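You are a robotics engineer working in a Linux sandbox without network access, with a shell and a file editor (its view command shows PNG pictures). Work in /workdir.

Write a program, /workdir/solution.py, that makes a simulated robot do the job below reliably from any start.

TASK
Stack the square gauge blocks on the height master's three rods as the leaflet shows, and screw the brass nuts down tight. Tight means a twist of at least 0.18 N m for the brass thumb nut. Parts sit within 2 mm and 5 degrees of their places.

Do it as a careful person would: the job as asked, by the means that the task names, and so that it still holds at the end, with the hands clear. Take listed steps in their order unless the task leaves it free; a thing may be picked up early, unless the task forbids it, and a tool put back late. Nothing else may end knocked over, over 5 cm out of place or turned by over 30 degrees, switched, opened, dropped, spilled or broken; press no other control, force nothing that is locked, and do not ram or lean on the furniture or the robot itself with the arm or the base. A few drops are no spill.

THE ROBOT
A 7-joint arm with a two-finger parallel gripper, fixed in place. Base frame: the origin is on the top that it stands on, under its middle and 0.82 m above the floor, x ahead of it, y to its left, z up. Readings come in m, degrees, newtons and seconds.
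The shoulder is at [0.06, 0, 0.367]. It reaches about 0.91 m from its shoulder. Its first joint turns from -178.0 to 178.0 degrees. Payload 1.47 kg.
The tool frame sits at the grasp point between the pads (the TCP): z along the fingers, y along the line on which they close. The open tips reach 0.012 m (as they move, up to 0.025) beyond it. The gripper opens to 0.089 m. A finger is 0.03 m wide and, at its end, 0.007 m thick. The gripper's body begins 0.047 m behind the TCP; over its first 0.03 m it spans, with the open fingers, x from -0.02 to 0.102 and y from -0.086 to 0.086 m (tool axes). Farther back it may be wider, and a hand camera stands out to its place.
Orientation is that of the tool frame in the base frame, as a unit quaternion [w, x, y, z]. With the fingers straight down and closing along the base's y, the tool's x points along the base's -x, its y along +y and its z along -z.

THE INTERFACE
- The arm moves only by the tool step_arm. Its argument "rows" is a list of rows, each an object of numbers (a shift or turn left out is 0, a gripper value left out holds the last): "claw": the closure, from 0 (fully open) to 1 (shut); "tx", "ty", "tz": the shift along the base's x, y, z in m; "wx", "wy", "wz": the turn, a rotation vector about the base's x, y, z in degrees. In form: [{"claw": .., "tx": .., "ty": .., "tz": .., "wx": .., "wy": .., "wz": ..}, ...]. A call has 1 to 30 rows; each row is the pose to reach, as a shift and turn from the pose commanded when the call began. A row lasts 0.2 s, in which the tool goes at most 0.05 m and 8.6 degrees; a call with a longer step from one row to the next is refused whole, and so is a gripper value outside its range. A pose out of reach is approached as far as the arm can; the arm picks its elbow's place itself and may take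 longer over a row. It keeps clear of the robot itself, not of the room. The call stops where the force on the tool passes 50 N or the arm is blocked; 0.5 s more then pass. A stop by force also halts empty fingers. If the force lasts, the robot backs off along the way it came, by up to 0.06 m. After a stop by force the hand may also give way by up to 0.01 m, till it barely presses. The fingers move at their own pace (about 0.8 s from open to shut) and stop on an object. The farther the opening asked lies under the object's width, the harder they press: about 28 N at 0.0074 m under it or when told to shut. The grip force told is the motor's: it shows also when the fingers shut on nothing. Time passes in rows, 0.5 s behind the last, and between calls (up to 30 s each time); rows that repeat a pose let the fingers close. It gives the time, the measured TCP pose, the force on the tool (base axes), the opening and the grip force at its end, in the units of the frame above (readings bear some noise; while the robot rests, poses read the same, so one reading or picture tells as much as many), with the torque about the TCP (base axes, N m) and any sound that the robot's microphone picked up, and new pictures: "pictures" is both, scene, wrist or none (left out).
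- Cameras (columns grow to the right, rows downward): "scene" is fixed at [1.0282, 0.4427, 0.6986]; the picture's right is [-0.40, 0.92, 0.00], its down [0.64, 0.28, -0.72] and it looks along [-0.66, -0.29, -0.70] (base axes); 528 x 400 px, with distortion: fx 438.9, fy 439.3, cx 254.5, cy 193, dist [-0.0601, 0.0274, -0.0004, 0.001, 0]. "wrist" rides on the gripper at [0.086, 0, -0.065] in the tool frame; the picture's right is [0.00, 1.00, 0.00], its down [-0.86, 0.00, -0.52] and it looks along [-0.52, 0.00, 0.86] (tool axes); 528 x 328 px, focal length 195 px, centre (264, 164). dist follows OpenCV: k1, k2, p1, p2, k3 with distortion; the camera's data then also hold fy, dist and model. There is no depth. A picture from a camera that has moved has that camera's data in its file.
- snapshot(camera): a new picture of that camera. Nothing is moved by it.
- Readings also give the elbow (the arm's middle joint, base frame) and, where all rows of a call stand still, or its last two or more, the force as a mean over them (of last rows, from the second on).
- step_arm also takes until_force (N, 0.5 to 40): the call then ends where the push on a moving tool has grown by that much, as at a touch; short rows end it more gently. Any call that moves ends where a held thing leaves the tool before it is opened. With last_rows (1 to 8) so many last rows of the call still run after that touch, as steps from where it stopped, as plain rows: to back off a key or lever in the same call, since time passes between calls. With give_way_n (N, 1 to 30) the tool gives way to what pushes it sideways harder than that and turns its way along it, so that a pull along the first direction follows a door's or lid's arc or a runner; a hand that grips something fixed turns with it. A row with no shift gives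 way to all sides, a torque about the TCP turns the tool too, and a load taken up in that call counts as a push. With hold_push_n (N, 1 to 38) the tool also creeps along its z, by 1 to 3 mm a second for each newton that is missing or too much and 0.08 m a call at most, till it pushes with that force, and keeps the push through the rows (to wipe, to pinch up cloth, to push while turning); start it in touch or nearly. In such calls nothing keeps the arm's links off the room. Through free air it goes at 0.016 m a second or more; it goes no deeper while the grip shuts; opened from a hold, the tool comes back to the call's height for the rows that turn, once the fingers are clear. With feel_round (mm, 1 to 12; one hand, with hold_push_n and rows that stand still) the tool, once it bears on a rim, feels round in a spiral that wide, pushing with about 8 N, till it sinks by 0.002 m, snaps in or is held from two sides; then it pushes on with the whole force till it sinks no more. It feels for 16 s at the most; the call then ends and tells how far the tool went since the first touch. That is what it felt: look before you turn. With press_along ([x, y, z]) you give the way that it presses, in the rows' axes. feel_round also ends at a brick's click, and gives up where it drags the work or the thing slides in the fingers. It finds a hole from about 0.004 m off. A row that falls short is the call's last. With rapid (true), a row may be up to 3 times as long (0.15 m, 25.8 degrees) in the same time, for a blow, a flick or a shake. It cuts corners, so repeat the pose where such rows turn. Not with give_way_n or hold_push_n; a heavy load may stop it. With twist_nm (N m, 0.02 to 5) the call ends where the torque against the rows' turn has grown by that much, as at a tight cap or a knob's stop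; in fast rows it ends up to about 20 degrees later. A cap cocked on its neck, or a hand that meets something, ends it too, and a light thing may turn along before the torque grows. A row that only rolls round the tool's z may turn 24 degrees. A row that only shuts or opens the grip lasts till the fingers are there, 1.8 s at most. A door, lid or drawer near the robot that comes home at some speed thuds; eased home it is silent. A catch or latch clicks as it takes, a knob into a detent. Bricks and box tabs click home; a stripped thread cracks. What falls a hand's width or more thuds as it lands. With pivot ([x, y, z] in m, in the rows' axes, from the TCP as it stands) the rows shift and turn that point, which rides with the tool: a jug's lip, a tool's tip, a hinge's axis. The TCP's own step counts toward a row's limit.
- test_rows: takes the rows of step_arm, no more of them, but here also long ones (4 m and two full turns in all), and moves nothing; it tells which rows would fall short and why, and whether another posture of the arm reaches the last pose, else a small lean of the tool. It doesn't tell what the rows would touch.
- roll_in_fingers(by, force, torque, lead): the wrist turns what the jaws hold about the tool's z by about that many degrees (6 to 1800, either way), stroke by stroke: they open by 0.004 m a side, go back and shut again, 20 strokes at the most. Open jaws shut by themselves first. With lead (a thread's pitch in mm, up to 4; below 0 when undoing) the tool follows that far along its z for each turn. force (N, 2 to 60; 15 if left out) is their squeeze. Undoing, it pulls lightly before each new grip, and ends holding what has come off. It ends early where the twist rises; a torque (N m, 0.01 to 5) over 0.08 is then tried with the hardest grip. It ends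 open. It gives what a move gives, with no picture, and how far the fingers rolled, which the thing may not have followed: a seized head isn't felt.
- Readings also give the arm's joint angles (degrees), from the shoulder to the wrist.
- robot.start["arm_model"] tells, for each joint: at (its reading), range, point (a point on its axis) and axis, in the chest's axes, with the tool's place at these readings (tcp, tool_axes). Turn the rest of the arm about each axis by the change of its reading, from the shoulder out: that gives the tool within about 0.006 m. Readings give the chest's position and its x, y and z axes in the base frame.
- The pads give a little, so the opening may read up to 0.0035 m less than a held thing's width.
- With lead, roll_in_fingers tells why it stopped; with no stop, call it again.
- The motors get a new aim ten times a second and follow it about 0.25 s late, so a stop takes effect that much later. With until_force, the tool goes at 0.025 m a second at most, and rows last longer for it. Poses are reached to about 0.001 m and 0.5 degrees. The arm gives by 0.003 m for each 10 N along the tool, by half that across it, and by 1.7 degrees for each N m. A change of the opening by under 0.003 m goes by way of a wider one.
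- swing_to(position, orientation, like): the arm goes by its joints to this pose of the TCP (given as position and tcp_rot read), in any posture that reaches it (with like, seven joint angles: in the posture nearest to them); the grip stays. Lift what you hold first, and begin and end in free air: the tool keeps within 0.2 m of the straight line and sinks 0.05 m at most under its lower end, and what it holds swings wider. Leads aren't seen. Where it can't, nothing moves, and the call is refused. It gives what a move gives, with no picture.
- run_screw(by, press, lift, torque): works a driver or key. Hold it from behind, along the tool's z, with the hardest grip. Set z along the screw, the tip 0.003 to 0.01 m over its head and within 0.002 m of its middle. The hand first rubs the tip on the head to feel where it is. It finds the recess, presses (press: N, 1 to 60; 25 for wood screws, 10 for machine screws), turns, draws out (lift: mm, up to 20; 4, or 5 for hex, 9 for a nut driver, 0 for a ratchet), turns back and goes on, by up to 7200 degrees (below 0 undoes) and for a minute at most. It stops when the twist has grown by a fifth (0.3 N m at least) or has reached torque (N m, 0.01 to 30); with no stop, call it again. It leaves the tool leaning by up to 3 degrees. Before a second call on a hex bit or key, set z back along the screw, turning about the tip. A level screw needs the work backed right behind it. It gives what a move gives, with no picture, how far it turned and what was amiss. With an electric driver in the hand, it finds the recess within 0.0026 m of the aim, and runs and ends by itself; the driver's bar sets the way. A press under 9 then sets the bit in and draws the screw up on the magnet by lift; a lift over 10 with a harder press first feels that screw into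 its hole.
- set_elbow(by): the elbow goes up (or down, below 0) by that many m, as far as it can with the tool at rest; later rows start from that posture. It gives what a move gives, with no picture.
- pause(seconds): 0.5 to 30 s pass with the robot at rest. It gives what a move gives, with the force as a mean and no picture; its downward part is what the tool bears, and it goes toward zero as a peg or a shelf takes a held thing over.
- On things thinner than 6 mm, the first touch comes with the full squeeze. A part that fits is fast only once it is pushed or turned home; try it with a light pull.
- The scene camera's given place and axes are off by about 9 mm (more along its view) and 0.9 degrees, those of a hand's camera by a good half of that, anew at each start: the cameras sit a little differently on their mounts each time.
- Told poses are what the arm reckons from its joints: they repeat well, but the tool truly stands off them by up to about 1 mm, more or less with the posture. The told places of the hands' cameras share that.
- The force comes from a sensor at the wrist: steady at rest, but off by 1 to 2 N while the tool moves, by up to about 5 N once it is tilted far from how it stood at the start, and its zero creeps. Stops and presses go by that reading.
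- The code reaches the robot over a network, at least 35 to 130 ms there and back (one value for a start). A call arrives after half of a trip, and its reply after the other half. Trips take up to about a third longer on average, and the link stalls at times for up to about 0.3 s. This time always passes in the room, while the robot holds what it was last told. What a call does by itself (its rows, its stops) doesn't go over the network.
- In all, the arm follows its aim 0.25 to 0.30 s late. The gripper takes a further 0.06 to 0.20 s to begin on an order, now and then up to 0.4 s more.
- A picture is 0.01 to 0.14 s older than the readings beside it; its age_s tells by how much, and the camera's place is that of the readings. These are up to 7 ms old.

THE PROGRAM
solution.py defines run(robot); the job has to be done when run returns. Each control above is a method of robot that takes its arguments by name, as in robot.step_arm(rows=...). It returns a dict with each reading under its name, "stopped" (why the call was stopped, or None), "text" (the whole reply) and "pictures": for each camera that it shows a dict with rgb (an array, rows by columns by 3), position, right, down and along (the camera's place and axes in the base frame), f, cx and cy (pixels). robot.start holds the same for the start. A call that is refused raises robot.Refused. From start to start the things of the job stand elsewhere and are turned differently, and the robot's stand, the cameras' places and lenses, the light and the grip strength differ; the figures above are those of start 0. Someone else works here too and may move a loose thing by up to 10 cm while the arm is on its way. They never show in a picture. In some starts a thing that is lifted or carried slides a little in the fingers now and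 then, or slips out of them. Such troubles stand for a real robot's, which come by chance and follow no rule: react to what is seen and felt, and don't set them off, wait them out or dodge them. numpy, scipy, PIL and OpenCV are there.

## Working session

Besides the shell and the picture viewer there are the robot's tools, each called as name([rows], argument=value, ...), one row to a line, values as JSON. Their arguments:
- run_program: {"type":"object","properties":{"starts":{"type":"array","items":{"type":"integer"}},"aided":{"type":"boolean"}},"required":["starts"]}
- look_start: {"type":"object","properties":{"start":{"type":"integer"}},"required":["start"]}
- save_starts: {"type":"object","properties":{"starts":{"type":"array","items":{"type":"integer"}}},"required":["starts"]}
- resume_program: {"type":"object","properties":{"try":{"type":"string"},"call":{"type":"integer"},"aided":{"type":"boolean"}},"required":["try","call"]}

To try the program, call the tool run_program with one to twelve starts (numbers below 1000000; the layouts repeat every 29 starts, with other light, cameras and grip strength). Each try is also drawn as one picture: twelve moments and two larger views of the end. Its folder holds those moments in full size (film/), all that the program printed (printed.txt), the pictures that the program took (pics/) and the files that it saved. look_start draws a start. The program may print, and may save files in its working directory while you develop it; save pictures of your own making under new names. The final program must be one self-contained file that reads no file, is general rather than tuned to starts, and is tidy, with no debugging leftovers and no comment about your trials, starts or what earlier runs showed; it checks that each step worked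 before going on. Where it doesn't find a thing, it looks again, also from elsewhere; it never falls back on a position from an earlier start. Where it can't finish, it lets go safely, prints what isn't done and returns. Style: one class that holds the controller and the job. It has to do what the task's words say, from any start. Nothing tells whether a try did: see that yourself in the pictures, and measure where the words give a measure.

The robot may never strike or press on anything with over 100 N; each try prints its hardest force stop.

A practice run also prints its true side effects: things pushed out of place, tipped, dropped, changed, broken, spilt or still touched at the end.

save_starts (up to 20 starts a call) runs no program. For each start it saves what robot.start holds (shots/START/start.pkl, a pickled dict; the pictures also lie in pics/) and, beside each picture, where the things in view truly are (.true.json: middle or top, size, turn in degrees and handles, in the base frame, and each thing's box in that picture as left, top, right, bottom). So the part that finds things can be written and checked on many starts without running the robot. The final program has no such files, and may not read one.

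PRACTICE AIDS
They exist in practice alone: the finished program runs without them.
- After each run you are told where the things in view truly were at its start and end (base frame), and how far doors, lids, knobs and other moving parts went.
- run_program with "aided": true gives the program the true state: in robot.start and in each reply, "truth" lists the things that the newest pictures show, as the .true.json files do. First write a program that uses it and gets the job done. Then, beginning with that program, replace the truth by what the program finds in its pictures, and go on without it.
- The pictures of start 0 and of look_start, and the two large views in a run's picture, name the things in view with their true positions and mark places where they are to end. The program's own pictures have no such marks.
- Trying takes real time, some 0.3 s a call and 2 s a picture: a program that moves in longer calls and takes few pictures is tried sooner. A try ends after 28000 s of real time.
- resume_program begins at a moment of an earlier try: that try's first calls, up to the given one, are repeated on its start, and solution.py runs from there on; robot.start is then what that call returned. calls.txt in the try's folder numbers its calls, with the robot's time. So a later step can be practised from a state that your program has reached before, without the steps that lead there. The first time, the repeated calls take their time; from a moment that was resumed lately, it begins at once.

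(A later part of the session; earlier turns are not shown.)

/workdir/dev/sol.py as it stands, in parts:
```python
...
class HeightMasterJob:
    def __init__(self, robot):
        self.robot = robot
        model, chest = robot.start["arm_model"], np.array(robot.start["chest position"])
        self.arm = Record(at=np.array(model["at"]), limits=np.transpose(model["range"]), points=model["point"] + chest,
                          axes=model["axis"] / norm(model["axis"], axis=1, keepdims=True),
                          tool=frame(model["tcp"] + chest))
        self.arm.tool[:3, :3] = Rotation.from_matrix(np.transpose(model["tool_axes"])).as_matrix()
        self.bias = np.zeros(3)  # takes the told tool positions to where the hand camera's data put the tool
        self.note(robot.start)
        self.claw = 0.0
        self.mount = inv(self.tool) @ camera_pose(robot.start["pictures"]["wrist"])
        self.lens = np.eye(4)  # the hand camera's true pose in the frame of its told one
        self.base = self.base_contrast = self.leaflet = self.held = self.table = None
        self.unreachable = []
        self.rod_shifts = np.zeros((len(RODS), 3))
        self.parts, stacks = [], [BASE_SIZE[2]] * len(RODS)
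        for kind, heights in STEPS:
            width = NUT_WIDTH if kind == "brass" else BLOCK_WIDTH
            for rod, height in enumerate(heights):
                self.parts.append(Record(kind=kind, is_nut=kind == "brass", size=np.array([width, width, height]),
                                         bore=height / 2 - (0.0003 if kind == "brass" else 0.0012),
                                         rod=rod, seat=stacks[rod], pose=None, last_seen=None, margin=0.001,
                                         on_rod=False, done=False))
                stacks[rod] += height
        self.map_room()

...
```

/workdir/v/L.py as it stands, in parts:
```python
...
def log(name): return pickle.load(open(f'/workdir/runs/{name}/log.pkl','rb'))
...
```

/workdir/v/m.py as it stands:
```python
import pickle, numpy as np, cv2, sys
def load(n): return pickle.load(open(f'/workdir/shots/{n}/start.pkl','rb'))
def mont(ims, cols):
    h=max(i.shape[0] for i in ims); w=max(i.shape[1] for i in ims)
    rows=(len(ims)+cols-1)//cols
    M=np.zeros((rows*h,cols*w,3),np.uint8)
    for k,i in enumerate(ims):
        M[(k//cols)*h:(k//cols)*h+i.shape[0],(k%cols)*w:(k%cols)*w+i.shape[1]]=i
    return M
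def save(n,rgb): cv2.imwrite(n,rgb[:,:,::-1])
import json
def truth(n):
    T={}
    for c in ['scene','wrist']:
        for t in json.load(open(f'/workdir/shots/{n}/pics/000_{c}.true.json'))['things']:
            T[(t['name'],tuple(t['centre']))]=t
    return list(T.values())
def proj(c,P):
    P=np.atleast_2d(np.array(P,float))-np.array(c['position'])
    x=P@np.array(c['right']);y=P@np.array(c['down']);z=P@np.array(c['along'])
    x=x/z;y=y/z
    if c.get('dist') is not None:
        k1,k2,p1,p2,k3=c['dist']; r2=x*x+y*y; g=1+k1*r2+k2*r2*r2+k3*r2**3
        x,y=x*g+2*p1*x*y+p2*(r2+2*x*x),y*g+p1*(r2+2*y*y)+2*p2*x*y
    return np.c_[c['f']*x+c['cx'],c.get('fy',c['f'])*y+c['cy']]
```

```bash
cd /workdir; python v/L.py 023_start7 128 156 | cut -c1-230; echo; python v/L.py 023_start15 135 162 | cut -c1-230
```

```text
128 p6 g/pick_up/g/approach/travel swing_to | t199 [-15.8, -239.8, 136.3] F[0.2, 0.6, 0.6] Mz0.00 g35.5 
129 p6 g/pick_up/g/approach/travel/glide [2] tx=-0.3,ty=-0.3,tz=-40.3  | t200 [-15.7, -239.9, 95.4] F[-0.1, 0.8, 0.4] Mz-0.03 g35.5 
      # approach -> True
130 p6 g/pick_up/g/look_agai/snap snapshot
      # look_again -> True
131 p6 g/pick_up/glide [1] tx=0.4,tz=0.6  | t201 [-15.9, -239.8, 96.8] F[-0.1, 0.4, 0.4] Mz-0.01 g35.5 
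132 p6 g/pick_up/glide [2] tx=17.8,ty=22.8,tz=-64.7,wy=-0.4,wz=-0.4 until_force=6 | t205 [1.6, -217.3, 32.0] F[0.0, 0.6, 0.3] Mz-0.01 g35.5 
133 p6 g/pick_up/set_gap [1]   | t206 [1.6, -217.4, 32.0] F[-0.2, 0.6, 0.9] Mz-0.01 g24.0 
134 p6 g/pick_up/snap snapshot
      # held_hole -> [-0.0007  0.0003 -0.    ]
135 p6 g/pick_up [4] tx=-17.5,ty=-22.4,tz=64.8  | t208 [-15.6, -239.4, 96.6] F[-0.1, 0.4, -0.4] Mz-0.02 g24.0 
      # pick_up -> True
136 p6 g/put_on_ro/g/approach/travel swing_to | t210 [182.3, -357.1, 141.9] F[0.0, 0.4, -0.5] Mz-0.01 g24.0 
      # approach -> True
137 p6 g/put_on_ro/snap snapshot
      # base_shows -> True
      # held_hole -> [0.0063 0.0105 0.    ]
138 p6 g/put_on_ro/g/start_on_/glide [1] tx=4.5,ty=-5.7,tz=-11.9  | t211 [186.5, -362.9, 129.7] F[-0.1, 0.3, -0.3] Mz-0.02 g24.0 
139 p6 g/put_on_ro/g/start_on_ [6] tz=-16.0 until_force=4 | t213 [186.7, -362.5, 114.2] F[-0.3, 0.5, -0.1] Mz-0.02 g24.0 
      # start_on_rod -> True
140 p6 g/put_on_ro/g/slide_dow [1] tz=-18.1 until_force=5 | t214 [186.6, -363.1, 111.7] F[-0.6, 0.5, 0.5] Mz-0.02 g24.5 stopped in row 1: the force on the tool changed by as much a
141 p6 g/put_on_ro/g/slide_dow [1] tz=-15.6 until_force=5 | t215 [186.8, -363.3, 111.4] F[-0.5, 0.8, 0.6] Mz-0.03 g24.5 stopped in row 1: the force on the tool changed by as much a
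142 p6 g/put_on_ro/g/slide_dow [1] tz=-15.3 until_force=5 | t216 [186.8, -363.5, 111.4] F[-0.2, 0.4, 0.7] Mz-0.02 g24.5 stopped in row 1: the force on the tool changed by as much a
143 p6 g/put_on_ro/g/slide_dow [1] tz=-15.4 until_force=8 | t217 [186.6, -363.4, 111.4] F[-0.6, 0.8, 1.0] Mz-0.03 g24.5 stopped in row 1: the force on the tool changed by as much a
144 p6 g/put_on_ro/g/slide_dow [1] tz=-15.3 until_force=8 | t218 [186.8, -363.1, 111.3] F[-0.5, 0.5, 0.4] Mz-0.02 g24.5 stopped in row 1: the force on the tool changed by as much a
145 p6 g/put_on_ro/g/slide_dow [1] tz=-15.3 until_force=8 | t219 [186.8, -362.7, 110.9] F[-0.2, 0.3, -0.1] Mz-0.02 g24.5 stopped in row 1: the force on the tool changed by as much a
146 p6 g/put_on_ro/g/slide_dow [1] tz=-14.8 until_force=12 | t220 [186.8, -363.5, 110.7] F[-0.1, 0.3, -0.1] Mz-0.01 g24.5 stopped in row 1: the force on the tool changed by as much a
147 p6 g/put_on_ro/g/slide_dow [1] tz=-14.6 until_force=12 | t221 [186.8, -363.2, 109.6] F[-0.4, 0.3, -0.2] Mz-0.01 g24.7 stopped in row 1: the force on the tool changed by as much a
      # slide_down -> None
148 p6 g/put_on_ro/let_go/set_gap [1]   | t222 [186.9, -362.3, 109.7] F[-0.3, 0.5, 0.4] Mz-0.03 g36.0 
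149 p6 g/put_on_ro/g/square_up/set_gap [1]   | t223 [186.9, -362.3, 109.7] F[-0.4, 0.6, 0.3] Mz-0.04 g40.1 
150 p6 g/put_on_ro/g/square_up/glide [1] tx=-4.8,ty=5.3,tz=-19.6,wx=-0.4,wz=0.3 until_force=6 | t225 [181.5, -357.1, 90.3] F[-0.3, 0.3, 0.4] Mz-0.01 g40.1 
151 p6 g/put_on_ro/g/square_up/set_gap [1]   | t226 [181.7, -357.3, 90.3] F[0.3, 0.0, 0.5] Mz-0.04 g5.5 
152 p6 g/put_on_ro/g/square_up/set_gap [1]   | t227 [181.7, -357.3, 90.2] F[-0.5, 0.7, 0.6] Mz-0.05 g40.1 
      # square_up -> False
153 p6 g/put_on_ro [2] tz=51.7  | t228 [181.4, -356.5, 141.9] F[-0.1, 0.6, 0.2] Mz-0.02 g40.1 
      # put_on_rod -> False
154 p6 g/search/inspect/look/set_gap [1]   | t230 [181.6, -357.2, 142.4] F[-0.4, 0.4, 0.4] Mz-0.03 g88.8 
155 p6 g/search/inspect/look/travel swing_to | t231 [188.5, -345.1, 136.9] F[-0.4, -0.1, 0.0] Mz0.01 g88.8 
156 p6 g/search/inspect/look/snap snapshot

135 p6 g/pick_up/glide [1] tx=-0.7,ty=0.7,wz=-0.5  | t216 [287.3, 5.0, 96.3] F[-0.5, -0.3, -0.3] Mz-0.04 g35.5 
136 p6 g/pick_up/glide [2] tx=-26.2,ty=10.4,tz=-64.1,wx=0.3 until_force=6 | t219 [261.4, 15.3, 32.2] F[0.4, -0.5, 0.8] Mz-0.03 g35.5 
137 p6 g/pick_up/set_gap [1]   | t220 [261.4, 15.3, 32.3] F[0.0, -0.6, 1.3] Mz-0.04 g24.2 
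138 p6 g/pick_up/snap snapshot
      # held_hole -> [0.001  0.0009 0.    ]
139 p6 g/pick_up [4] tx=25.9,ty=-10.3,tz=64.0  | t222 [286.9, 4.6, 96.6] F[0.2, 0.0, -0.9] Mz-0.01 g24.2 
      # pick_up -> True
140 p6 g/put_on_ro/g/approach/travel swing_to | t224 [369.6, 127.5, 182.8] F[0.3, -0.2, -0.4] Mz-0.01 g24.2 
141 p6 g/put_on_ro/g/approach/travel/glide [2] tx=-0.9,tz=-40.6  | t225 [367.3, 127.4, 141.5] F[0.5, 0.1, -0.9] Mz0.02 g24.2 
      # approach -> True
142 p6 g/put_on_ro/snap snapshot
      # base_shows -> True
      # held_hole -> [0.0057 0.0103 0.    ]
143 p6 g/put_on_ro/g/start_on_/glide [1] tx=7.3,ty=5.0,tz=-11.2  | t226 [375.6, 132.8, 130.3] F[0.0, -0.1, -0.7] Mz-0.02 g24.2 
144 p6 g/put_on_ro/g/start_on_ [6] tz=-16.0 until_force=4 | t228 [375.1, 132.7, 114.7] F[-0.3, -0.2, -1.0] Mz-0.03 g24.2 
      # start_on_rod -> True
145 p6 g/put_on_ro/g/slide_dow [1] tz=-18.4 until_force=5 | t229 [374.9, 133.0, 111.3] F[0.6, 0.0, -0.2] Mz0.01 g24.2 stopped in row 1: the force on the tool changed by as much a
146 p6 g/put_on_ro/g/slide_dow/ease [1] tx=0.4  | t230 [375.8, 132.8, 112.2] F[-0.1, -0.2, -0.7] Mz-0.03 g24.2 
147 p6 g/put_on_ro/g/slide_dow [1] tz=-15.9 until_force=5 | t231 [375.8, 132.9, 110.7] F[0.2, -0.7, -0.7] Mz-0.04 g24.6 stopped in row 1: the force on the tool changed by as much a
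148 p6 g/put_on_ro/g/slide_dow [1] tz=-14.4 until_force=5 | t232 [376.0, 132.9, 110.5] F[-0.2, -0.4, 0.2] Mz-0.03 g24.6 stopped in row 1: the force on the tool changed by as much a
149 p6 g/put_on_ro/g/slide_dow [1] tz=-14.2 until_force=8 | t233 [376.1, 133.1, 110.4] F[0.2, -0.2, -0.9] Mz-0.02 g24.6 stopped in row 1: the force on the tool changed by as much a
150 p6 g/put_on_ro/g/slide_dow [1] tz=-14.1 until_force=8 | t234 [376.4, 132.9, 109.8] F[0.5, -0.4, 0.5] Mz0.01 g24.6 stopped in row 1: the force on the tool changed by as much a
151 p6 g/put_on_ro/g/slide_dow/ease [1] tx=0.4  | t235 [376.5, 132.9, 109.8] F[0.6, -0.5, 0.4] Mz0.00 g24.6 
152 p6 g/put_on_ro/g/slide_dow [1] tz=-13.5 until_force=8 | t236 [376.7, 133.0, 109.3] F[-0.1, -0.2, -0.4] Mz-0.02 g24.6 stopped in row 1: the force on the tool changed by as much a
153 p6 g/put_on_ro/g/slide_dow [1] tz=-13.0 until_force=12 | t237 [377.0, 133.1, 108.8] F[-0.1, 0.1, 0.2] Mz-0.02 g25.0 stopped in row 1: the force on the tool changed by as much a
154 p6 g/put_on_ro/g/slide_dow [1] tz=-12.5 until_force=12 | t238 [376.5, 133.1, 108.7] F[0.1, -0.2, -0.7] Mz-0.01 g25.0 stopped in row 1: the force on the tool changed by as much a
      # slide_down -> None
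155 p6 g/put_on_ro/let_go/set_gap [1]   | t239 [376.4, 133.3, 108.6] F[-0.5, -0.2, 0.1] Mz-0.05 g35.9 
156 p6 g/put_on_ro/g/square_up/set_gap [1]   | t240 [376.4, 133.3, 108.6] F[-0.7, -0.1, 0.0] Mz-0.06 g40.2 
157 p6 g/put_on_ro/g/square_up/glide [1] tx=-7.7,ty=-5.7,tz=-18.4,wz=-0.4 until_force=6 | t242 [368.1, 127.2, 90.5] F[0.1, 0.6, 0.0] Mz0.01 g40.2 
158 p6 g/put_on_ro/g/square_up/set_gap [1]   | t243 [368.8, 127.9, 90.6] F[1.4, 2.0, 0.4] Mz-0.03 g5.5 
159 p6 g/put_on_ro/g/square_up/set_gap [1]   | t244 [368.3, 127.1, 90.3] F[-0.5, -0.1, 0.1] Mz-0.04 g40.2 
      # square_up -> False
160 p6 g/put_on_ro [2] tz=51.2  | t245 [368.0, 127.1, 141.8] F[-0.1, 0.0, 0.0] Mz-0.02 g40.2 
      # put_on_rod -> False
161 p6 g/search/inspect/look/set_gap [1]   | t247 [368.4, 126.9, 141.6] F[0.0, -0.1, -0.4] Mz-0.02 g88.9 
162 p6 g/search/inspect/look/travel swing_to | t248 [357.4, 132.5, 137.7] F[0.4, -0.5, -0.4] Mz-0.01 g88.9 
```

```bash
cd /workdir; python v/L.py 023_start13 60 115 | cut -c1-230
```

```text
60 p1 g/pick_up [4] tx=-1.0,ty=-0.9,tz=69.2  | t92 [298.0, 605.8, 108.9] F[0.4, 0.4, -0.3] Mz0.00 g0.0 
      # pick_up -> False
61 p1 g/search/inspect/look/set_gap [1]   | t94 [298.2, 606.3, 109.4] F[0.4, 0.6, 0.0] Mz0.00 g88.8 
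62 p1 g/search/inspect/look/travel swing_to | t95 [302.6, 616.0, 136.0] F[0.4, 0.1, -0.1] Mz0.01 g88.8 
63 p1 g/search/inspect/look/snap snapshot
64 p1 g/search/inspect/look/travel swing_to | t97 [270.8, 536.3, 110.9] F[0.2, 0.3, 0.1] Mz-0.01 g88.8 
65 p1 g/search/inspect/look/snap snapshot
66 p1 g/search/inspect/look/travel swing_to | t100 [308.7, 601.1, 137.2] F[0.5, 0.4, 0.0] Mz-0.01 g88.8 
67 p1 g/search/inspect/look/snap snapshot
      # find_toppled -> False
68 p1 g/search/take_stoc/inspect/look/travel swing_to | t104 [323.1, 419.4, 126.3] F[0.5, 0.4, 0.1] Mz0.00 g88.8 
69 p1 g/search/take_stoc/inspect/look/snap snapshot
      # search -> None
70 p1 g/pick_up/set_gap [1]   | t106 [323.0, 419.6, 126.0] F[0.3, 0.3, -0.2] Mz0.00 g35.5 
71 p1 g/pick_up/g/approach/travel swing_to | t108 [286.5, 596.1, 110.1] F[0.3, 0.1, 0.0] Mz0.01 g35.5 
      # approach -> True
72 p1 g/pick_up/g/look_agai/snap snapshot
      # look_again -> True
73 p1 g/pick_up/glide [1] tx=0.8,ty=0.3,wz=-2.2  | t109 [287.6, 596.3, 109.9] F[0.3, 0.3, 0.1] Mz0.01 g35.5 
74 p1 g/pick_up/glide [2] tx=-0.3,tz=-69.9 until_force=6 | t113 [288.0, 596.2, 40.1] F[0.2, 0.4, -0.1] Mz0.00 g35.5 
75 p1 g/pick_up/set_gap [1]   | t114 [288.0, 596.0, 39.9] F[0.1, 0.4, 0.4] Mz0.01 g24.1 
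76 p1 g/pick_up/snap snapshot
      # held_hole -> [ 0.0003  0.     -0.    ]
77 p1 g/pick_up [4] tx=-0.4,ty=0.3,tz=70.0  | t115 [287.1, 595.7, 109.5] F[0.2, 0.3, -1.5] Mz0.01 g24.1 
      # pick_up -> True
78 p1 g/put_on_ro/g/approach/travel swing_to | t118 [126.7, 347.5, 175.6] F[0.4, 0.7, -1.1] Mz0.00 g24.1 
      # approach -> True
79 p1 g/put_on_ro/snap snapshot
      # base_shows -> True
      # held_hole -> [-0.0001 -0.0006  0.    ]
80 p1 g/put_on_ro/g/start_on_/glide [1] tx=-0.4,ty=0.8,tz=-24.7  | t118 [126.2, 348.9, 150.4] F[0.3, 0.2, -1.3] Mz0.01 g24.1 
81 p1 g/put_on_ro/g/start_on_ [6] tz=-16.0 until_force=4 | t120 [126.6, 348.6, 134.4] F[0.4, 0.4, -1.2] Mz0.00 g24.1 
      # start_on_rod -> True
82 p1 g/put_on_ro/g/slide_dow [2] tz=-77.5 until_force=5 | t124 [126.8, 348.7, 62.9] F[0.5, -0.4, 0.4] Mz0.01 g24.1 stopped in row 2: the force on the tool changed by as much a
      # slide_down -> None
83 p1 g/put_on_ro/let_go/set_gap [1]   | t125 [126.8, 348.8, 62.9] F[0.4, 0.4, 0.0] Mz0.01 g35.5 
84 p1 g/put_on_ro [3] tz=112.7  | t126 [126.5, 348.5, 175.3] F[0.3, 0.3, -0.1] Mz0.01 g35.5 
      # put_on_rod -> True
85 p2 g/pick_up/g/approach/travel swing_to | t137 [235.5, 354.9, 160.2] F[-0.2, 0.2, -0.4] Mz-0.02 g35.5 
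86 p2 g/pick_up/g/approach/travel/glide [2] tx=-0.3,ty=-0.3,tz=-40.1,wx=-0.4,wy=-0.4,wz=-0.3  | t138 [235.5, 355.4, 119.1] F[0.0, 0.3, -0.3] Mz0.00 g35.5 
      # approach -> True
87 p2 g/pick_up/g/look_agai/snap snapshot
      # look_again -> True
88 p2 g/pick_up/glide [1] tx=-0.3,ty=-0.6,tz=1.0,wx=-0.3,wy=-0.3  | t139 [235.4, 354.4, 120.4] F[0.1, 0.3, -0.2] Mz0.00 g35.5 
89 p2 g/pick_up/glide [2] tx=14.0,ty=25.0,tz=-64.2 until_force=6 | t142 [249.3, 378.5, 55.7] F[0.2, 0.3, -0.1] Mz0.02 g35.5 
90 p2 g/pick_up/set_gap [1]   | t144 [249.3, 378.6, 55.8] F[0.2, 0.6, 0.1] Mz0.01 g24.1 
91 p2 g/pick_up/snap snapshot
      # held_hole -> [ 0.0004 -0.0001 -0.    ]
92 p2 g/pick_up [4] tx=-13.9,ty=-24.2,tz=64.6  | t145 [235.0, 354.7, 121.5] F[0.4, 0.1, -2.1] Mz0.02 g24.1 
      # pick_up -> True
93 p2 g/put_on_ro/g/approach/travel swing_to REFUSED it found no way there; nothing moved
94 p2 g/put_on_ro/g/approach/travel swing_to REFUSED it found no way there; nothing moved
95 p2 g/put_on_ro/g/approach/travel/glide [1] tz=40.0  | t147 [235.2, 354.9, 160.5] F[0.3, 0.1, -2.6] Mz0.01 g24.1 
96 p2 g/put_on_ro/g/approach/travel swing_to REFUSED it found no way there; nothing moved
97 p2 g/put_on_ro/g/approach/travel swing_to REFUSED it found no way there; nothing moved
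98 p2 g/put_on_ro/g/approach/travel swing_to REFUSED it found no way there; nothing moved
99 p2 g/put_on_ro/g/approach/travel swing_to REFUSED it found no way there; nothing moved
      # approach -> False
      # put_on_rod -> False
100 p2 g/put_down/g/approach/travel swing_to REFUSED it found no way there; nothing moved
101 p2 g/put_down/g/approach/travel swing_to REFUSED it found no way there; nothing moved
102 p2 g/put_down/g/approach/travel/glide [2] tz=40.0  | t149 [235.4, 355.0, 200.5] F[0.8, 0.7, -2.0] Mz0.03 g24.1 
103 p2 g/put_down/g/approach/travel swing_to REFUSED it found no way there; nothing moved
104 p2 g/put_down/g/approach/travel swing_to REFUSED it found no way there; nothing moved
105 p2 g/put_down/g/approach/travel/glide [2] tz=40.0  | t150 [235.1, 354.7, 240.9] F[0.3, 0.0, -2.4] Mz0.01 g24.1 
106 p2 g/put_down/g/approach/travel swing_to REFUSED it found no way there; nothing moved
107 p2 g/put_down/g/approach/travel swing_to REFUSED it found no way there; nothing moved
108 p2 g/put_down/g/approach/travel swing_to REFUSED it found no way there; nothing moved
      # approach -> False
      # put_down raised RuntimeError('there is nowhere to set the 50 mm steel block for rod 3 down')
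109 p2  [5] tz=-189.0 until_force=4 | t158 [235.1, 355.2, 56.0] F[0.1, 0.5, -2.2] Mz-0.01 g24.1 stopped in row 5: the force on the tool changed by as much a
110 p2 set_gap [1]   | t160 [235.0, 355.2, 56.0] F[0.1, 0.4, 0.0] Mz-0.01 g35.9 
111 p2  [4] tz=150.0 until_force=10 | t167 [235.2, 354.8, 205.9] F[0.3, 0.2, -0.2] Mz0.01 g35.9 
```

```bash
cd /workdir; python - <<'E'
import sys; sys.path.insert(0,'v')
from L import *
from m import *
ims=[]
for name,ks in (('023_start7',(134,137)),('023_start15',(138,142))):
    D=log(name); L=[e for e in D['log'] if e['call']!='say']
    for k in ks:
        e=L[k-1]; im=e['reply']['pictures']['wrist']['rgb'].copy()
        im=cv2.resize(im[100:328,130:400],None,fx=2.4,fy=2.4,interpolation=cv2.INTER_CUBIC)
        cv2.putText(im,f'{name} {k}',(5,20),0,.6,(255,0,0),2); ims.append(im)
        print(name,k,[(t['name'],np.round(t['centre'],4).tolist(),t['yaw'],np.round(t['size'],3).tolist()) for t in e['reply'].get('truth',[]) if '10' in t['name']], np.round((e['tool0']@e['held'])[:3,3],4) if e['held'] is not None else None)
save('a.png',mont(ims,2))
E
```

```text
023_start7 134 [] [ 0.003  -0.2169  0.005 ]
023_start7 137 [] [ 0.1835 -0.3569  0.1149]
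023_start15 138 [] [0.2605 0.0154 0.005 ]
023_start15 142 [] [0.366  0.1278 0.1142]
```

View /workdir/v/a.png

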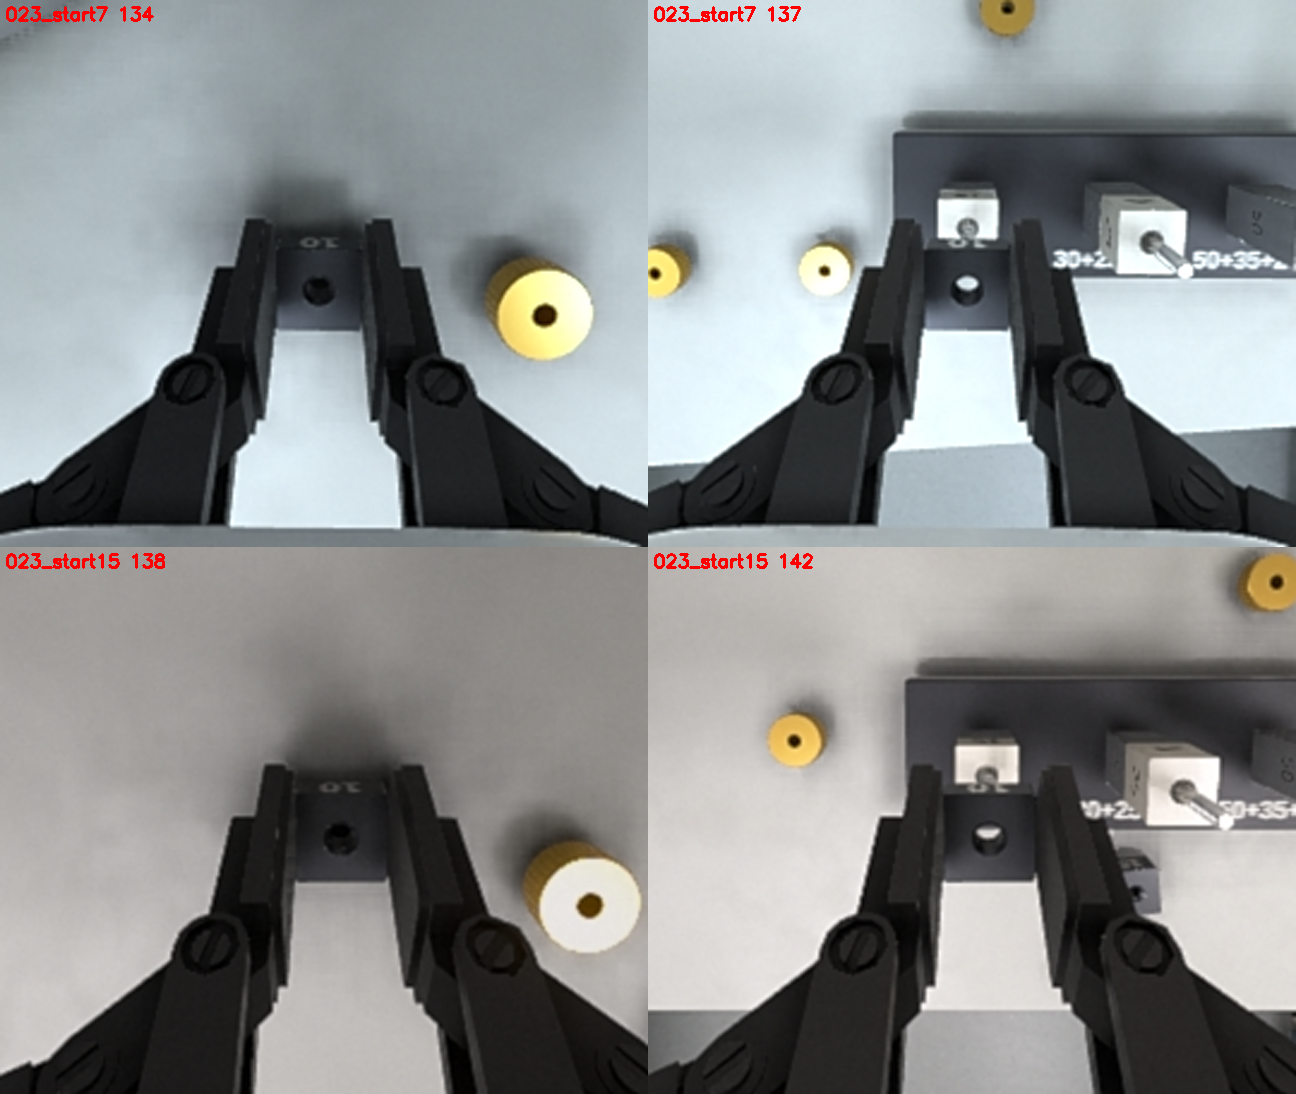

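```bash
cd /workdir; cat v/m.py; ls -la a.png v/a.png; mv a.png v/a.png
```

```text
import pickle, numpy as np, cv2, sys
def load(n): return pickle.load(open(f'/workdir/shots/{n}/start.pkl','rb'))
def mont(ims, cols):
    h=max(i.shape[0] for i in ims); w=max(i.shape[1] for i in ims)
    rows=(len(ims)+cols-1)//cols
    M=np.zeros((rows*h,cols*w,3),np.uint8)
    for k,i in enumerate(ims):
        M[(k//cols)*h:(k//cols)*h+i.shape[0],(k%cols)*w:(k%cols)*w+i.shape[1]]=i
    return M
def save(n,rgb): cv2.imwrite(n,rgb[:,:,::-1])
import json
def truth(n):
    T={}
    for c in ['scene','wrist']:
        for t in json.load(open(f'/workdir/shots/{n}/pics/000_{c}.true.json'))['things']:
            T[(t['name'],tuple(t['centre']))]=t
    return list(T.values())
def proj(c,P):
    P=np.atleast_2d(np.array(P,float))-np.array(c['position'])
    x=P@np.array(c['right']);y=P@np.array(c['down']);z=P@np.array(c['along'])
    x=x/z;y=y/z
    if c.get('dist') is not None:
        k1,k2,p1,p2,k3=c['dist']; r2=x*x+y*y; g=1+k1*r2+k2*r2*r2+k3*r2**3
        x,y=x*g+2*p1*x*y+p2*(r2+2*x*x),y*g+p1*(r2+2*y*y)+2*p2*x*y
    return np.c_[c['f']*x+c['cx'],c.get('fy',c['f'])*y+c['cy']]
-rw-r--r-- 1 agent agent 1306087 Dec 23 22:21 a.png
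-rw-r--r-- 1 agent agent  681189 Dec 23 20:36 v/a.png
```

View /workdir/v/a.png

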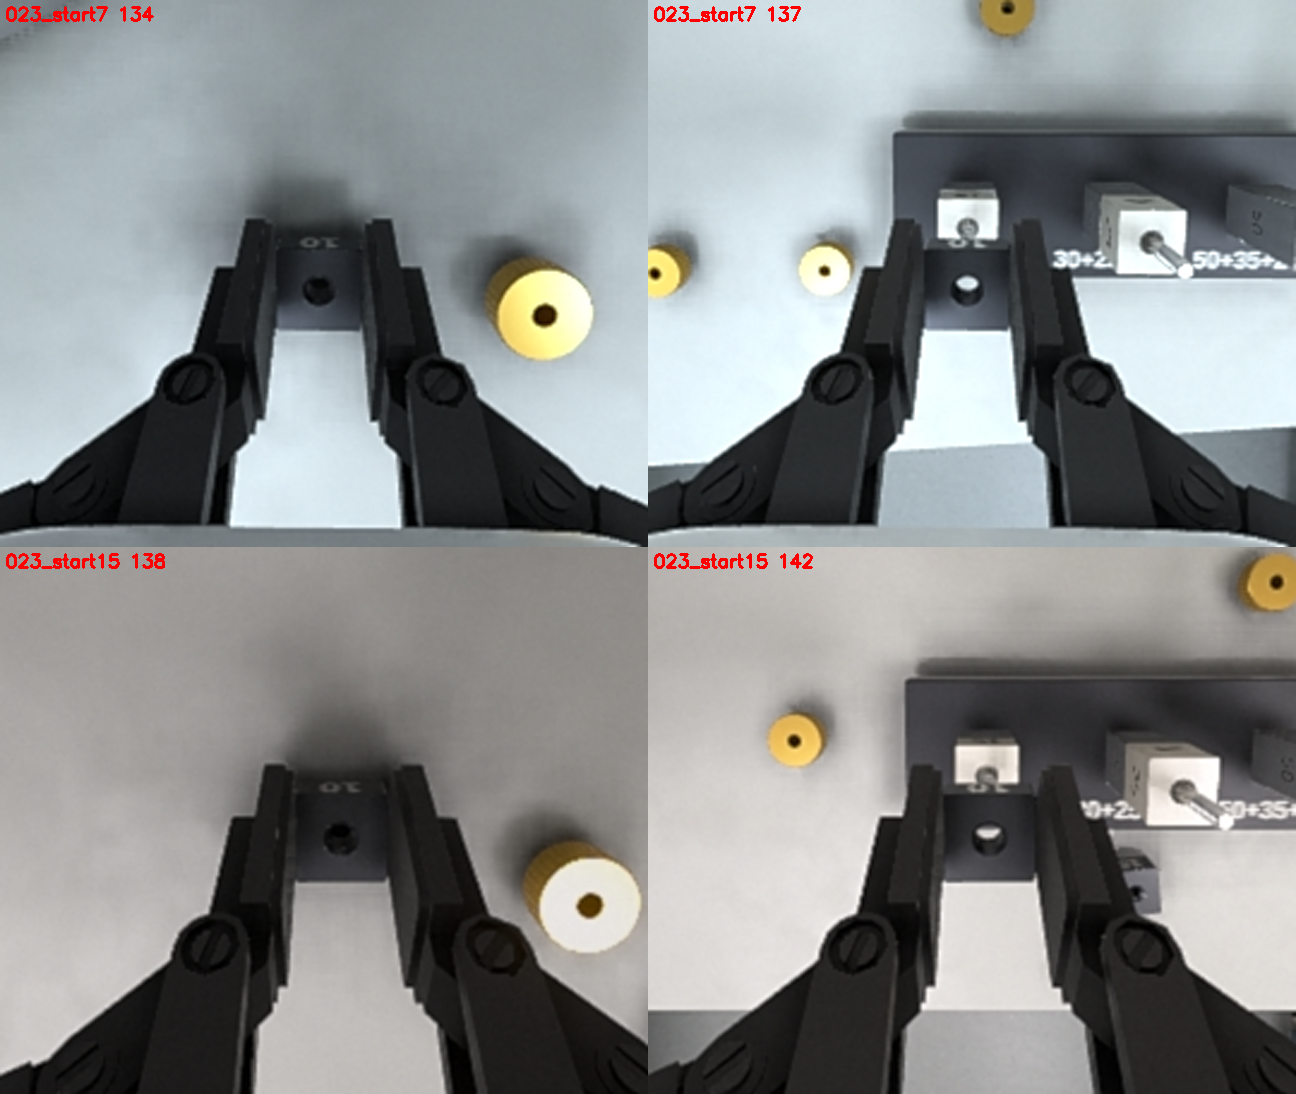

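```bash
cd /workdir; cat > v/t23.py <<'E'
from L import *
import glob,re
for f in sorted(glob.glob('/workdir/runs/*_start*/log.pkl')):
    name=f.split('/')[-2]
    if int(name[:3])<int(sys.argv[1]): continue
    D=log(name); k=0; out=[]; last=None; n=0
    for e in D['log']:
        if e['call']!='say':
            k+=1; last=e
        elif e['text'].startswith('held_hole'):
            v=np.array([float(x) for x in re.findall(r'-?\d+\.?\d*(?:e-?\d+)?',e['text'].split('->')[1])])*1000
            n+=1
            if np.abs(v).max()>1.3 or not v.any():
                tl=np.degrees(np.arcsin(last['tool0'][2,0]))
                out.append(f"{k}{'P' if 'pick_up' in last['stack'] else 'R'}p{last['part']}t{tl:.0f}({v[0]:.1f},{v[1]:.1f})")
    print(name,n,' '.join(out))
E
cd v; python t23.py 15
```

```text
015_start1 24 123Pp5t-0(-2.0,0.1)
015_start10 24 113Rp4t-0(2.1,-0.5) 129Rp5t0(0.0,-1.5)
015_start11 24 144Rp5t0(0.0,0.0) 159Rp6t12(-1.1,1.9) 194Pp8t-0(-1.5,-0.5) 199Rp8t0(1.9,-0.8) 215Rp9t-0(2.3,0.3)
015_start2 24 116Rp4t0(-0.9,-1.4)
015_start4 25 159Pp5t-0(-1.5,-0.0)
015_start5 25 
015_start6 3 
015_start7 11 
015_start8 24 373Pp11t0(0.0,0.0)
015_start9 24 397Pp11t24(0.0,0.0)
022_start12 2 
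022_start16 2 
022_start19 2 
022_start3 5 225PpNonet-0(-1.5,0.1)
022_start7 2 
022_start8 0 
023_start12 25 
023_start13 6 
023_start14 24 48Pp0t35(0.0,0.0) 188Pp8t-0(-1.5,-0.3)
023_start15 14 41Pp0t35(1.5,0.4) 142Rp6t24(5.7,10.3)
023_start16 24 136Pp6t-0(-1.5,0.2)
023_start17 26 154Pp2t24(-0.0,0.0) 205Pp4t35(0.0,0.0) 241Rp6t12(-2.5,0.1) 253Pp7t-0(-1.5,-0.5) 282Pp8t0(-1.4,-0.6)
023_start18 28 90Rp3t-0(0.3,-1.4) 104Rp4t0(-0.3,-1.6) 120Rp5t-0(-16.1,-2.6) 264Rp5t0(-16.1,-2.8) 608Pp11t35(0.0,0.0) 612Rp11t35(0.0,0.0)
023_start19 25 109Pp3t24(1.7,-0.3) 113Rp3t24(-2.3,0.5) 273Rp10t0(2.9,0.0)
023_start20 25 48Rp0t-0(3.0,0.2) 196Rp4t-0(0.0,0.0) 333Pp10t-0(-0.0,-0.0)
023_start4 24 49Rp0t0(2.3,-0.8) 65Rp1t12(2.4,-0.1) 96Rp3t-0(2.6,-1.3) 128Rp5t0(5.1,0.0)
023_start6 24 106Rp4t12(2.1,-1.5)
023_start7 14 76Rp2t24(0.0,0.0) 91Rp3t-0(0.0,0.0) 106Rp4t0(2.0,-1.1) 118Pp5t-0(-1.8,0.6) 137Rp6t24(6.3,10.5)
```

```bash
cd /workdir; python v/L.py 023_start18 150 250 | cut -c1-190 | awk 'NR<22 || NR>75'
```

```text
150 p5 g/put_on_ro/g/start_on_ [1] tz=6.1 until_force=8 | t212 [428.7, 397.1, 173.7] F[0.5, -0.5, -1.1] Mz-0.01 g24.0 
151 p5 g/put_on_ro/g/start_on_/glide [1] tx=1.1,ty=2.1,wy=-0.4  | t213 [429.3, 399.4, 173.3] F[0.3, 0.2, -0.7] Mz0.00 g24.0 
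152 p5 g/put_on_ro/g/start_on_ [6] tz=-16.0 until_force=4 | t215 [430.2, 399.7, 167.6] F[0.1, -0.1, 0.8] Mz0.01 g24.0 stopped in row 5: the force on the tool changed by as much a
153 p5 g/put_on_ro/g/start_on_ [1] tz=6.1 until_force=8 | t216 [429.6, 399.1, 173.3] F[0.1, 0.2, -0.7] Mz-0.02 g24.0 
154 p5 g/put_on_ro/g/start_on_/glide [1] tx=-1.0,ty=-0.3,tz=0.4  | t216 [428.7, 399.2, 174.3] F[0.1, 0.4, -0.7] Mz0.00 g24.0 
155 p5 g/put_on_ro/g/start_on_ [6] tz=-16.0 until_force=4 | t218 [429.0, 399.4, 167.8] F[0.1, -0.3, 1.0] Mz-0.01 g24.0 stopped in row 5: the force on the tool changed by as much a
156 p5 g/put_on_ro/g/start_on_ [1] tz=5.9 until_force=8 | t219 [428.9, 399.0, 173.2] F[0.3, 0.1, -0.8] Mz0.00 g24.0 
157 p5 g/put_on_ro/g/start_on_/glide [1] tx=3.0,ty=-3.4,tz=0.5,wx=0.3  | t219 [431.0, 395.4, 173.8] F[0.1, 0.3, -0.4] Mz0.00 g24.0 
158 p5 g/put_on_ro/g/start_on_ [6] tz=-16.0 until_force=4 | t221 [432.0, 395.8, 167.5] F[0.5, 0.0, 0.9] Mz0.00 g24.0 stopped in row 5: the force on the tool changed by as much a
159 p5 g/put_on_ro/g/start_on_ [1] tz=6.2 until_force=8 | t222 [431.4, 395.2, 173.7] F[0.5, 0.1, -1.0] Mz-0.01 g24.0 
160 p5 g/put_on_ro/g/start_on_/glide [1] tx=-0.4,ty=-0.5,wx=-0.3,wy=-0.4  | t222 [431.2, 395.4, 174.2] F[0.2, 0.3, -0.7] Mz-0.01 g24.0 
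161 p5 g/put_on_ro/g/start_on_ [6] tz=-16.0 until_force=4 | t224 [431.8, 395.4, 167.7] F[0.3, -0.4, 0.6] Mz0.00 g24.0 stopped in row 5: the force on the tool changed by as much a
162 p5 g/put_on_ro/g/start_on_ [1] tz=6.0 until_force=8 | t225 [431.5, 394.9, 173.4] F[0.2, 0.2, -0.7] Mz0.00 g24.0 
163 p5 g/put_on_ro/g/start_on_/glide [1] tx=-1.7,ty=-0.5,tz=0.3,wx=0.4  | t226 [429.6, 393.8, 174.3] F[0.3, 0.1, -0.5] Mz0.00 g24.0 
164 p5 g/put_on_ro/g/start_on_ [6] tz=-16.0 until_force=4 | t227 [429.6, 394.1, 167.7] F[0.0, -0.1, 0.8] Mz-0.01 g24.0 stopped in row 5: the force on the tool changed by as much a
165 p5 g/put_on_ro/g/start_on_ [1] tz=6.0 until_force=8 | t228 [429.7, 394.4, 173.0] F[0.2, 0.3, -1.0] Mz0.00 g24.0 
166 p5 g/put_on_ro/g/start_on_/glide [1] tx=-1.1,ty=0.3,tz=0.7  | t229 [428.5, 394.5, 174.2] F[0.4, 0.4, -0.5] Mz-0.01 g24.0 
167 p5 g/put_on_ro/g/start_on_ [6] tz=-16.0 until_force=4 | t230 [429.2, 395.1, 167.5] F[0.7, 0.4, 0.6] Mz-0.01 g24.0 stopped in row 5: the force on the tool changed by as much a
168 p5 g/put_on_ro/g/start_on_ [1] tz=6.2 until_force=8 | t231 [428.7, 394.2, 174.2] F[0.1, 0.4, -1.0] Mz-0.01 g24.0 
169 p5 g/put_on_ro/g/start_on_/glide [1] tx=3.8,tz=-0.5  | t232 [432.7, 394.4, 173.2] F[0.0, 0.4, -0.7] Mz0.00 g24.0 
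170 p5 g/put_on_ro/g/start_on_ [6] tz=-16.0 until_force=4 | t233 [433.2, 395.0, 167.5] F[0.2, -0.3, 0.9] Mz-0.01 g24.0 stopped in row 5: the force on the tool changed by as much a
225 p5 g/put_on_ro/g/start_on_ [1] tz=6.1 until_force=8 | t291 [427.8, 399.7, 173.5] F[0.3, 0.2, -0.7] Mz-0.01 g24.0 
226 p5 g/put_on_ro/g/start_on_/glide [1] tx=-1.4,ty=-1.7,wx=0.3  | t292 [426.6, 398.7, 173.8] F[0.2, 0.4, -0.8] Mz-0.01 g24.0 
227 p5 g/put_on_ro/g/start_on_ [6] tz=-16.0 until_force=4 | t293 [427.2, 399.3, 167.6] F[0.1, -0.1, 0.3] Mz-0.01 g24.0 stopped in row 5: the force on the tool changed by as much a
228 p5 g/put_on_ro/g/start_on_ [1] tz=6.1 until_force=8 | t294 [426.2, 398.5, 173.3] F[0.4, 0.2, -0.8] Mz-0.01 g24.0 
229 p5 g/put_on_ro/g/start_on_/glide [1] tx=0.8,ty=0.6,tz=0.4  | t295 [427.8, 400.0, 173.9] F[0.6, -0.1, -0.7] Mz0.00 g24.0 
230 p5 g/put_on_ro/g/start_on_ [6] tz=-16.0 until_force=4 | t296 [427.7, 399.6, 167.4] F[0.0, -0.3, 0.9] Mz0.00 g24.0 stopped in row 5: the force on the tool changed by as much a
231 p5 g/put_on_ro/g/start_on_ [1] tz=6.3 until_force=8 | t297 [427.4, 399.4, 174.0] F[0.1, 0.0, -0.9] Mz0.00 g24.0 
      # start_on_rod -> False
232 p5 g/put_on_ro [1] tz=23.9 until_force=10 | t299 [427.1, 398.9, 198.0] F[0.4, 0.3, -1.1] Mz-0.01 g24.0 
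      # put_on_rod -> False
233 p5 g/put_down/g/approach/travel/glide [2] tz=40.0  | t300 [427.3, 398.8, 237.3] F[0.1, -0.1, -1.2] Mz0.00 g24.0 
234 p5 g/put_down/g/approach/travel swing_to | t301 [386.2, 212.0, 98.0] F[0.2, -0.1, -0.7] Mz-0.01 g24.0 
      # approach -> True
235 p5 g/put_down/glide [2] tx=-0.5,ty=0.3,tz=-62.0,wy=0.3 until_force=4 | t304 [385.4, 212.4, 36.3] F[0.5, 0.2, -0.6] Mz0.00 g24.0 
236 p5 g/put_down [5] tz=-14.0 until_force=3 | t306 [385.0, 212.8, 27.8] F[0.5, 0.0, 0.4] Mz0.00 g24.0 stopped in row 5: the force on the tool changed by as much a
237 p5 g/put_down/let_go/set_gap [1]   | t307 [384.9, 212.8, 27.8] F[0.1, 0.0, 0.2] Mz0.00 g35.6 
238 p5 g/put_down/glide [2] tx=1.3,ty=-0.8,tz=70.2,wy=-0.3  | t308 [385.7, 211.4, 97.1] F[0.2, 0.3, 0.0] Mz0.01 g35.6 
      # put_down -> None
239 p5 g/refind_ba/look_roun/look/set_gap [1]   | t309 [386.6, 211.7, 97.7] F[0.2, -0.4, 0.2] Mz0.00 g88.9 
240 p5 g/refind_ba/look_roun/look/travel swing_to | t312 [370.4, 339.3, 177.6] F[0.3, -0.4, 0.0] Mz-0.01 g88.9 
241 p5 g/refind_ba/look_roun/look/snap snapshot
242 p5 g/refind_ba/look_roun/look/travel swing_to | t314 [415.8, 324.3, 189.0] F[0.0, 0.0, 0.1] Mz0.00 g88.9 
243 p5 g/refind_ba/look_roun/look/snap snapshot
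244 p5 g/refind_ba/look_roun/look/travel swing_to | t315 [388.6, 361.1, 196.2] F[0.5, 0.4, 0.3] Mz0.00 g88.9 
245 p5 g/refind_ba/look_roun/look/snap snapshot
246 p5 g/refind_ba/look_roun/look/travel swing_to | t318 [383.2, 408.6, 189.2] F[0.2, -0.1, 0.4] Mz-0.01 g88.9 
247 p5 g/refind_ba/look_roun/look/snap snapshot
248 p5 g/refind_ba/look_roun/look/travel swing_to | t320 [360.2, 368.1, 196.7] F[0.2, 0.2, 0.3] Mz0.01 g88.9 
249 p5 g/refind_ba/look_roun/look/snap snapshot
250 p5 g/refind_ba/look_roun/look/travel swing_to | t322 [343.3, 348.2, 175.0] F[0.2, -0.3, 0.5] Mz0.00 g88.9 
```

```bash
cd /workdir/v; cat > t24.py <<'E'
from L import *
from m import *
ims=[]; Ds={}
for a in sys.argv[1:]:
    name,k=a.split(':'); k=int(k)
    if name not in Ds: Ds={name:[e for e in log(name)['log'] if e['call']!='say']}
    L=Ds[name]
    p=max(i for i in range(k-1) if L[i]['call']=='snapshot' and 'pick_up' in L[i]['stack'])+1
    for q in (p,k):
        im=L[q-1]['reply']['pictures']['wrist']['rgb']
        im=cv2.resize(im[150:270,214:314],None,fx=2.2,fy=2.2,interpolation=cv2.INTER_CUBIC)
        cv2.putText(im,f'{name[9:]} {q}',(5,15),0,.5,(255,0,0),1); ims.append(im)
save('a.png',mont(ims,6))
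E
python t24.py 023_start18:120 023_start18:264 023_start18:104 023_start4:49 023_start4:65 023_start4:96 023_start4:128 023_start20:48 023_start19:273 023_start19:113 023_start17:241 023_start6:106
```

```text
(no output)
```

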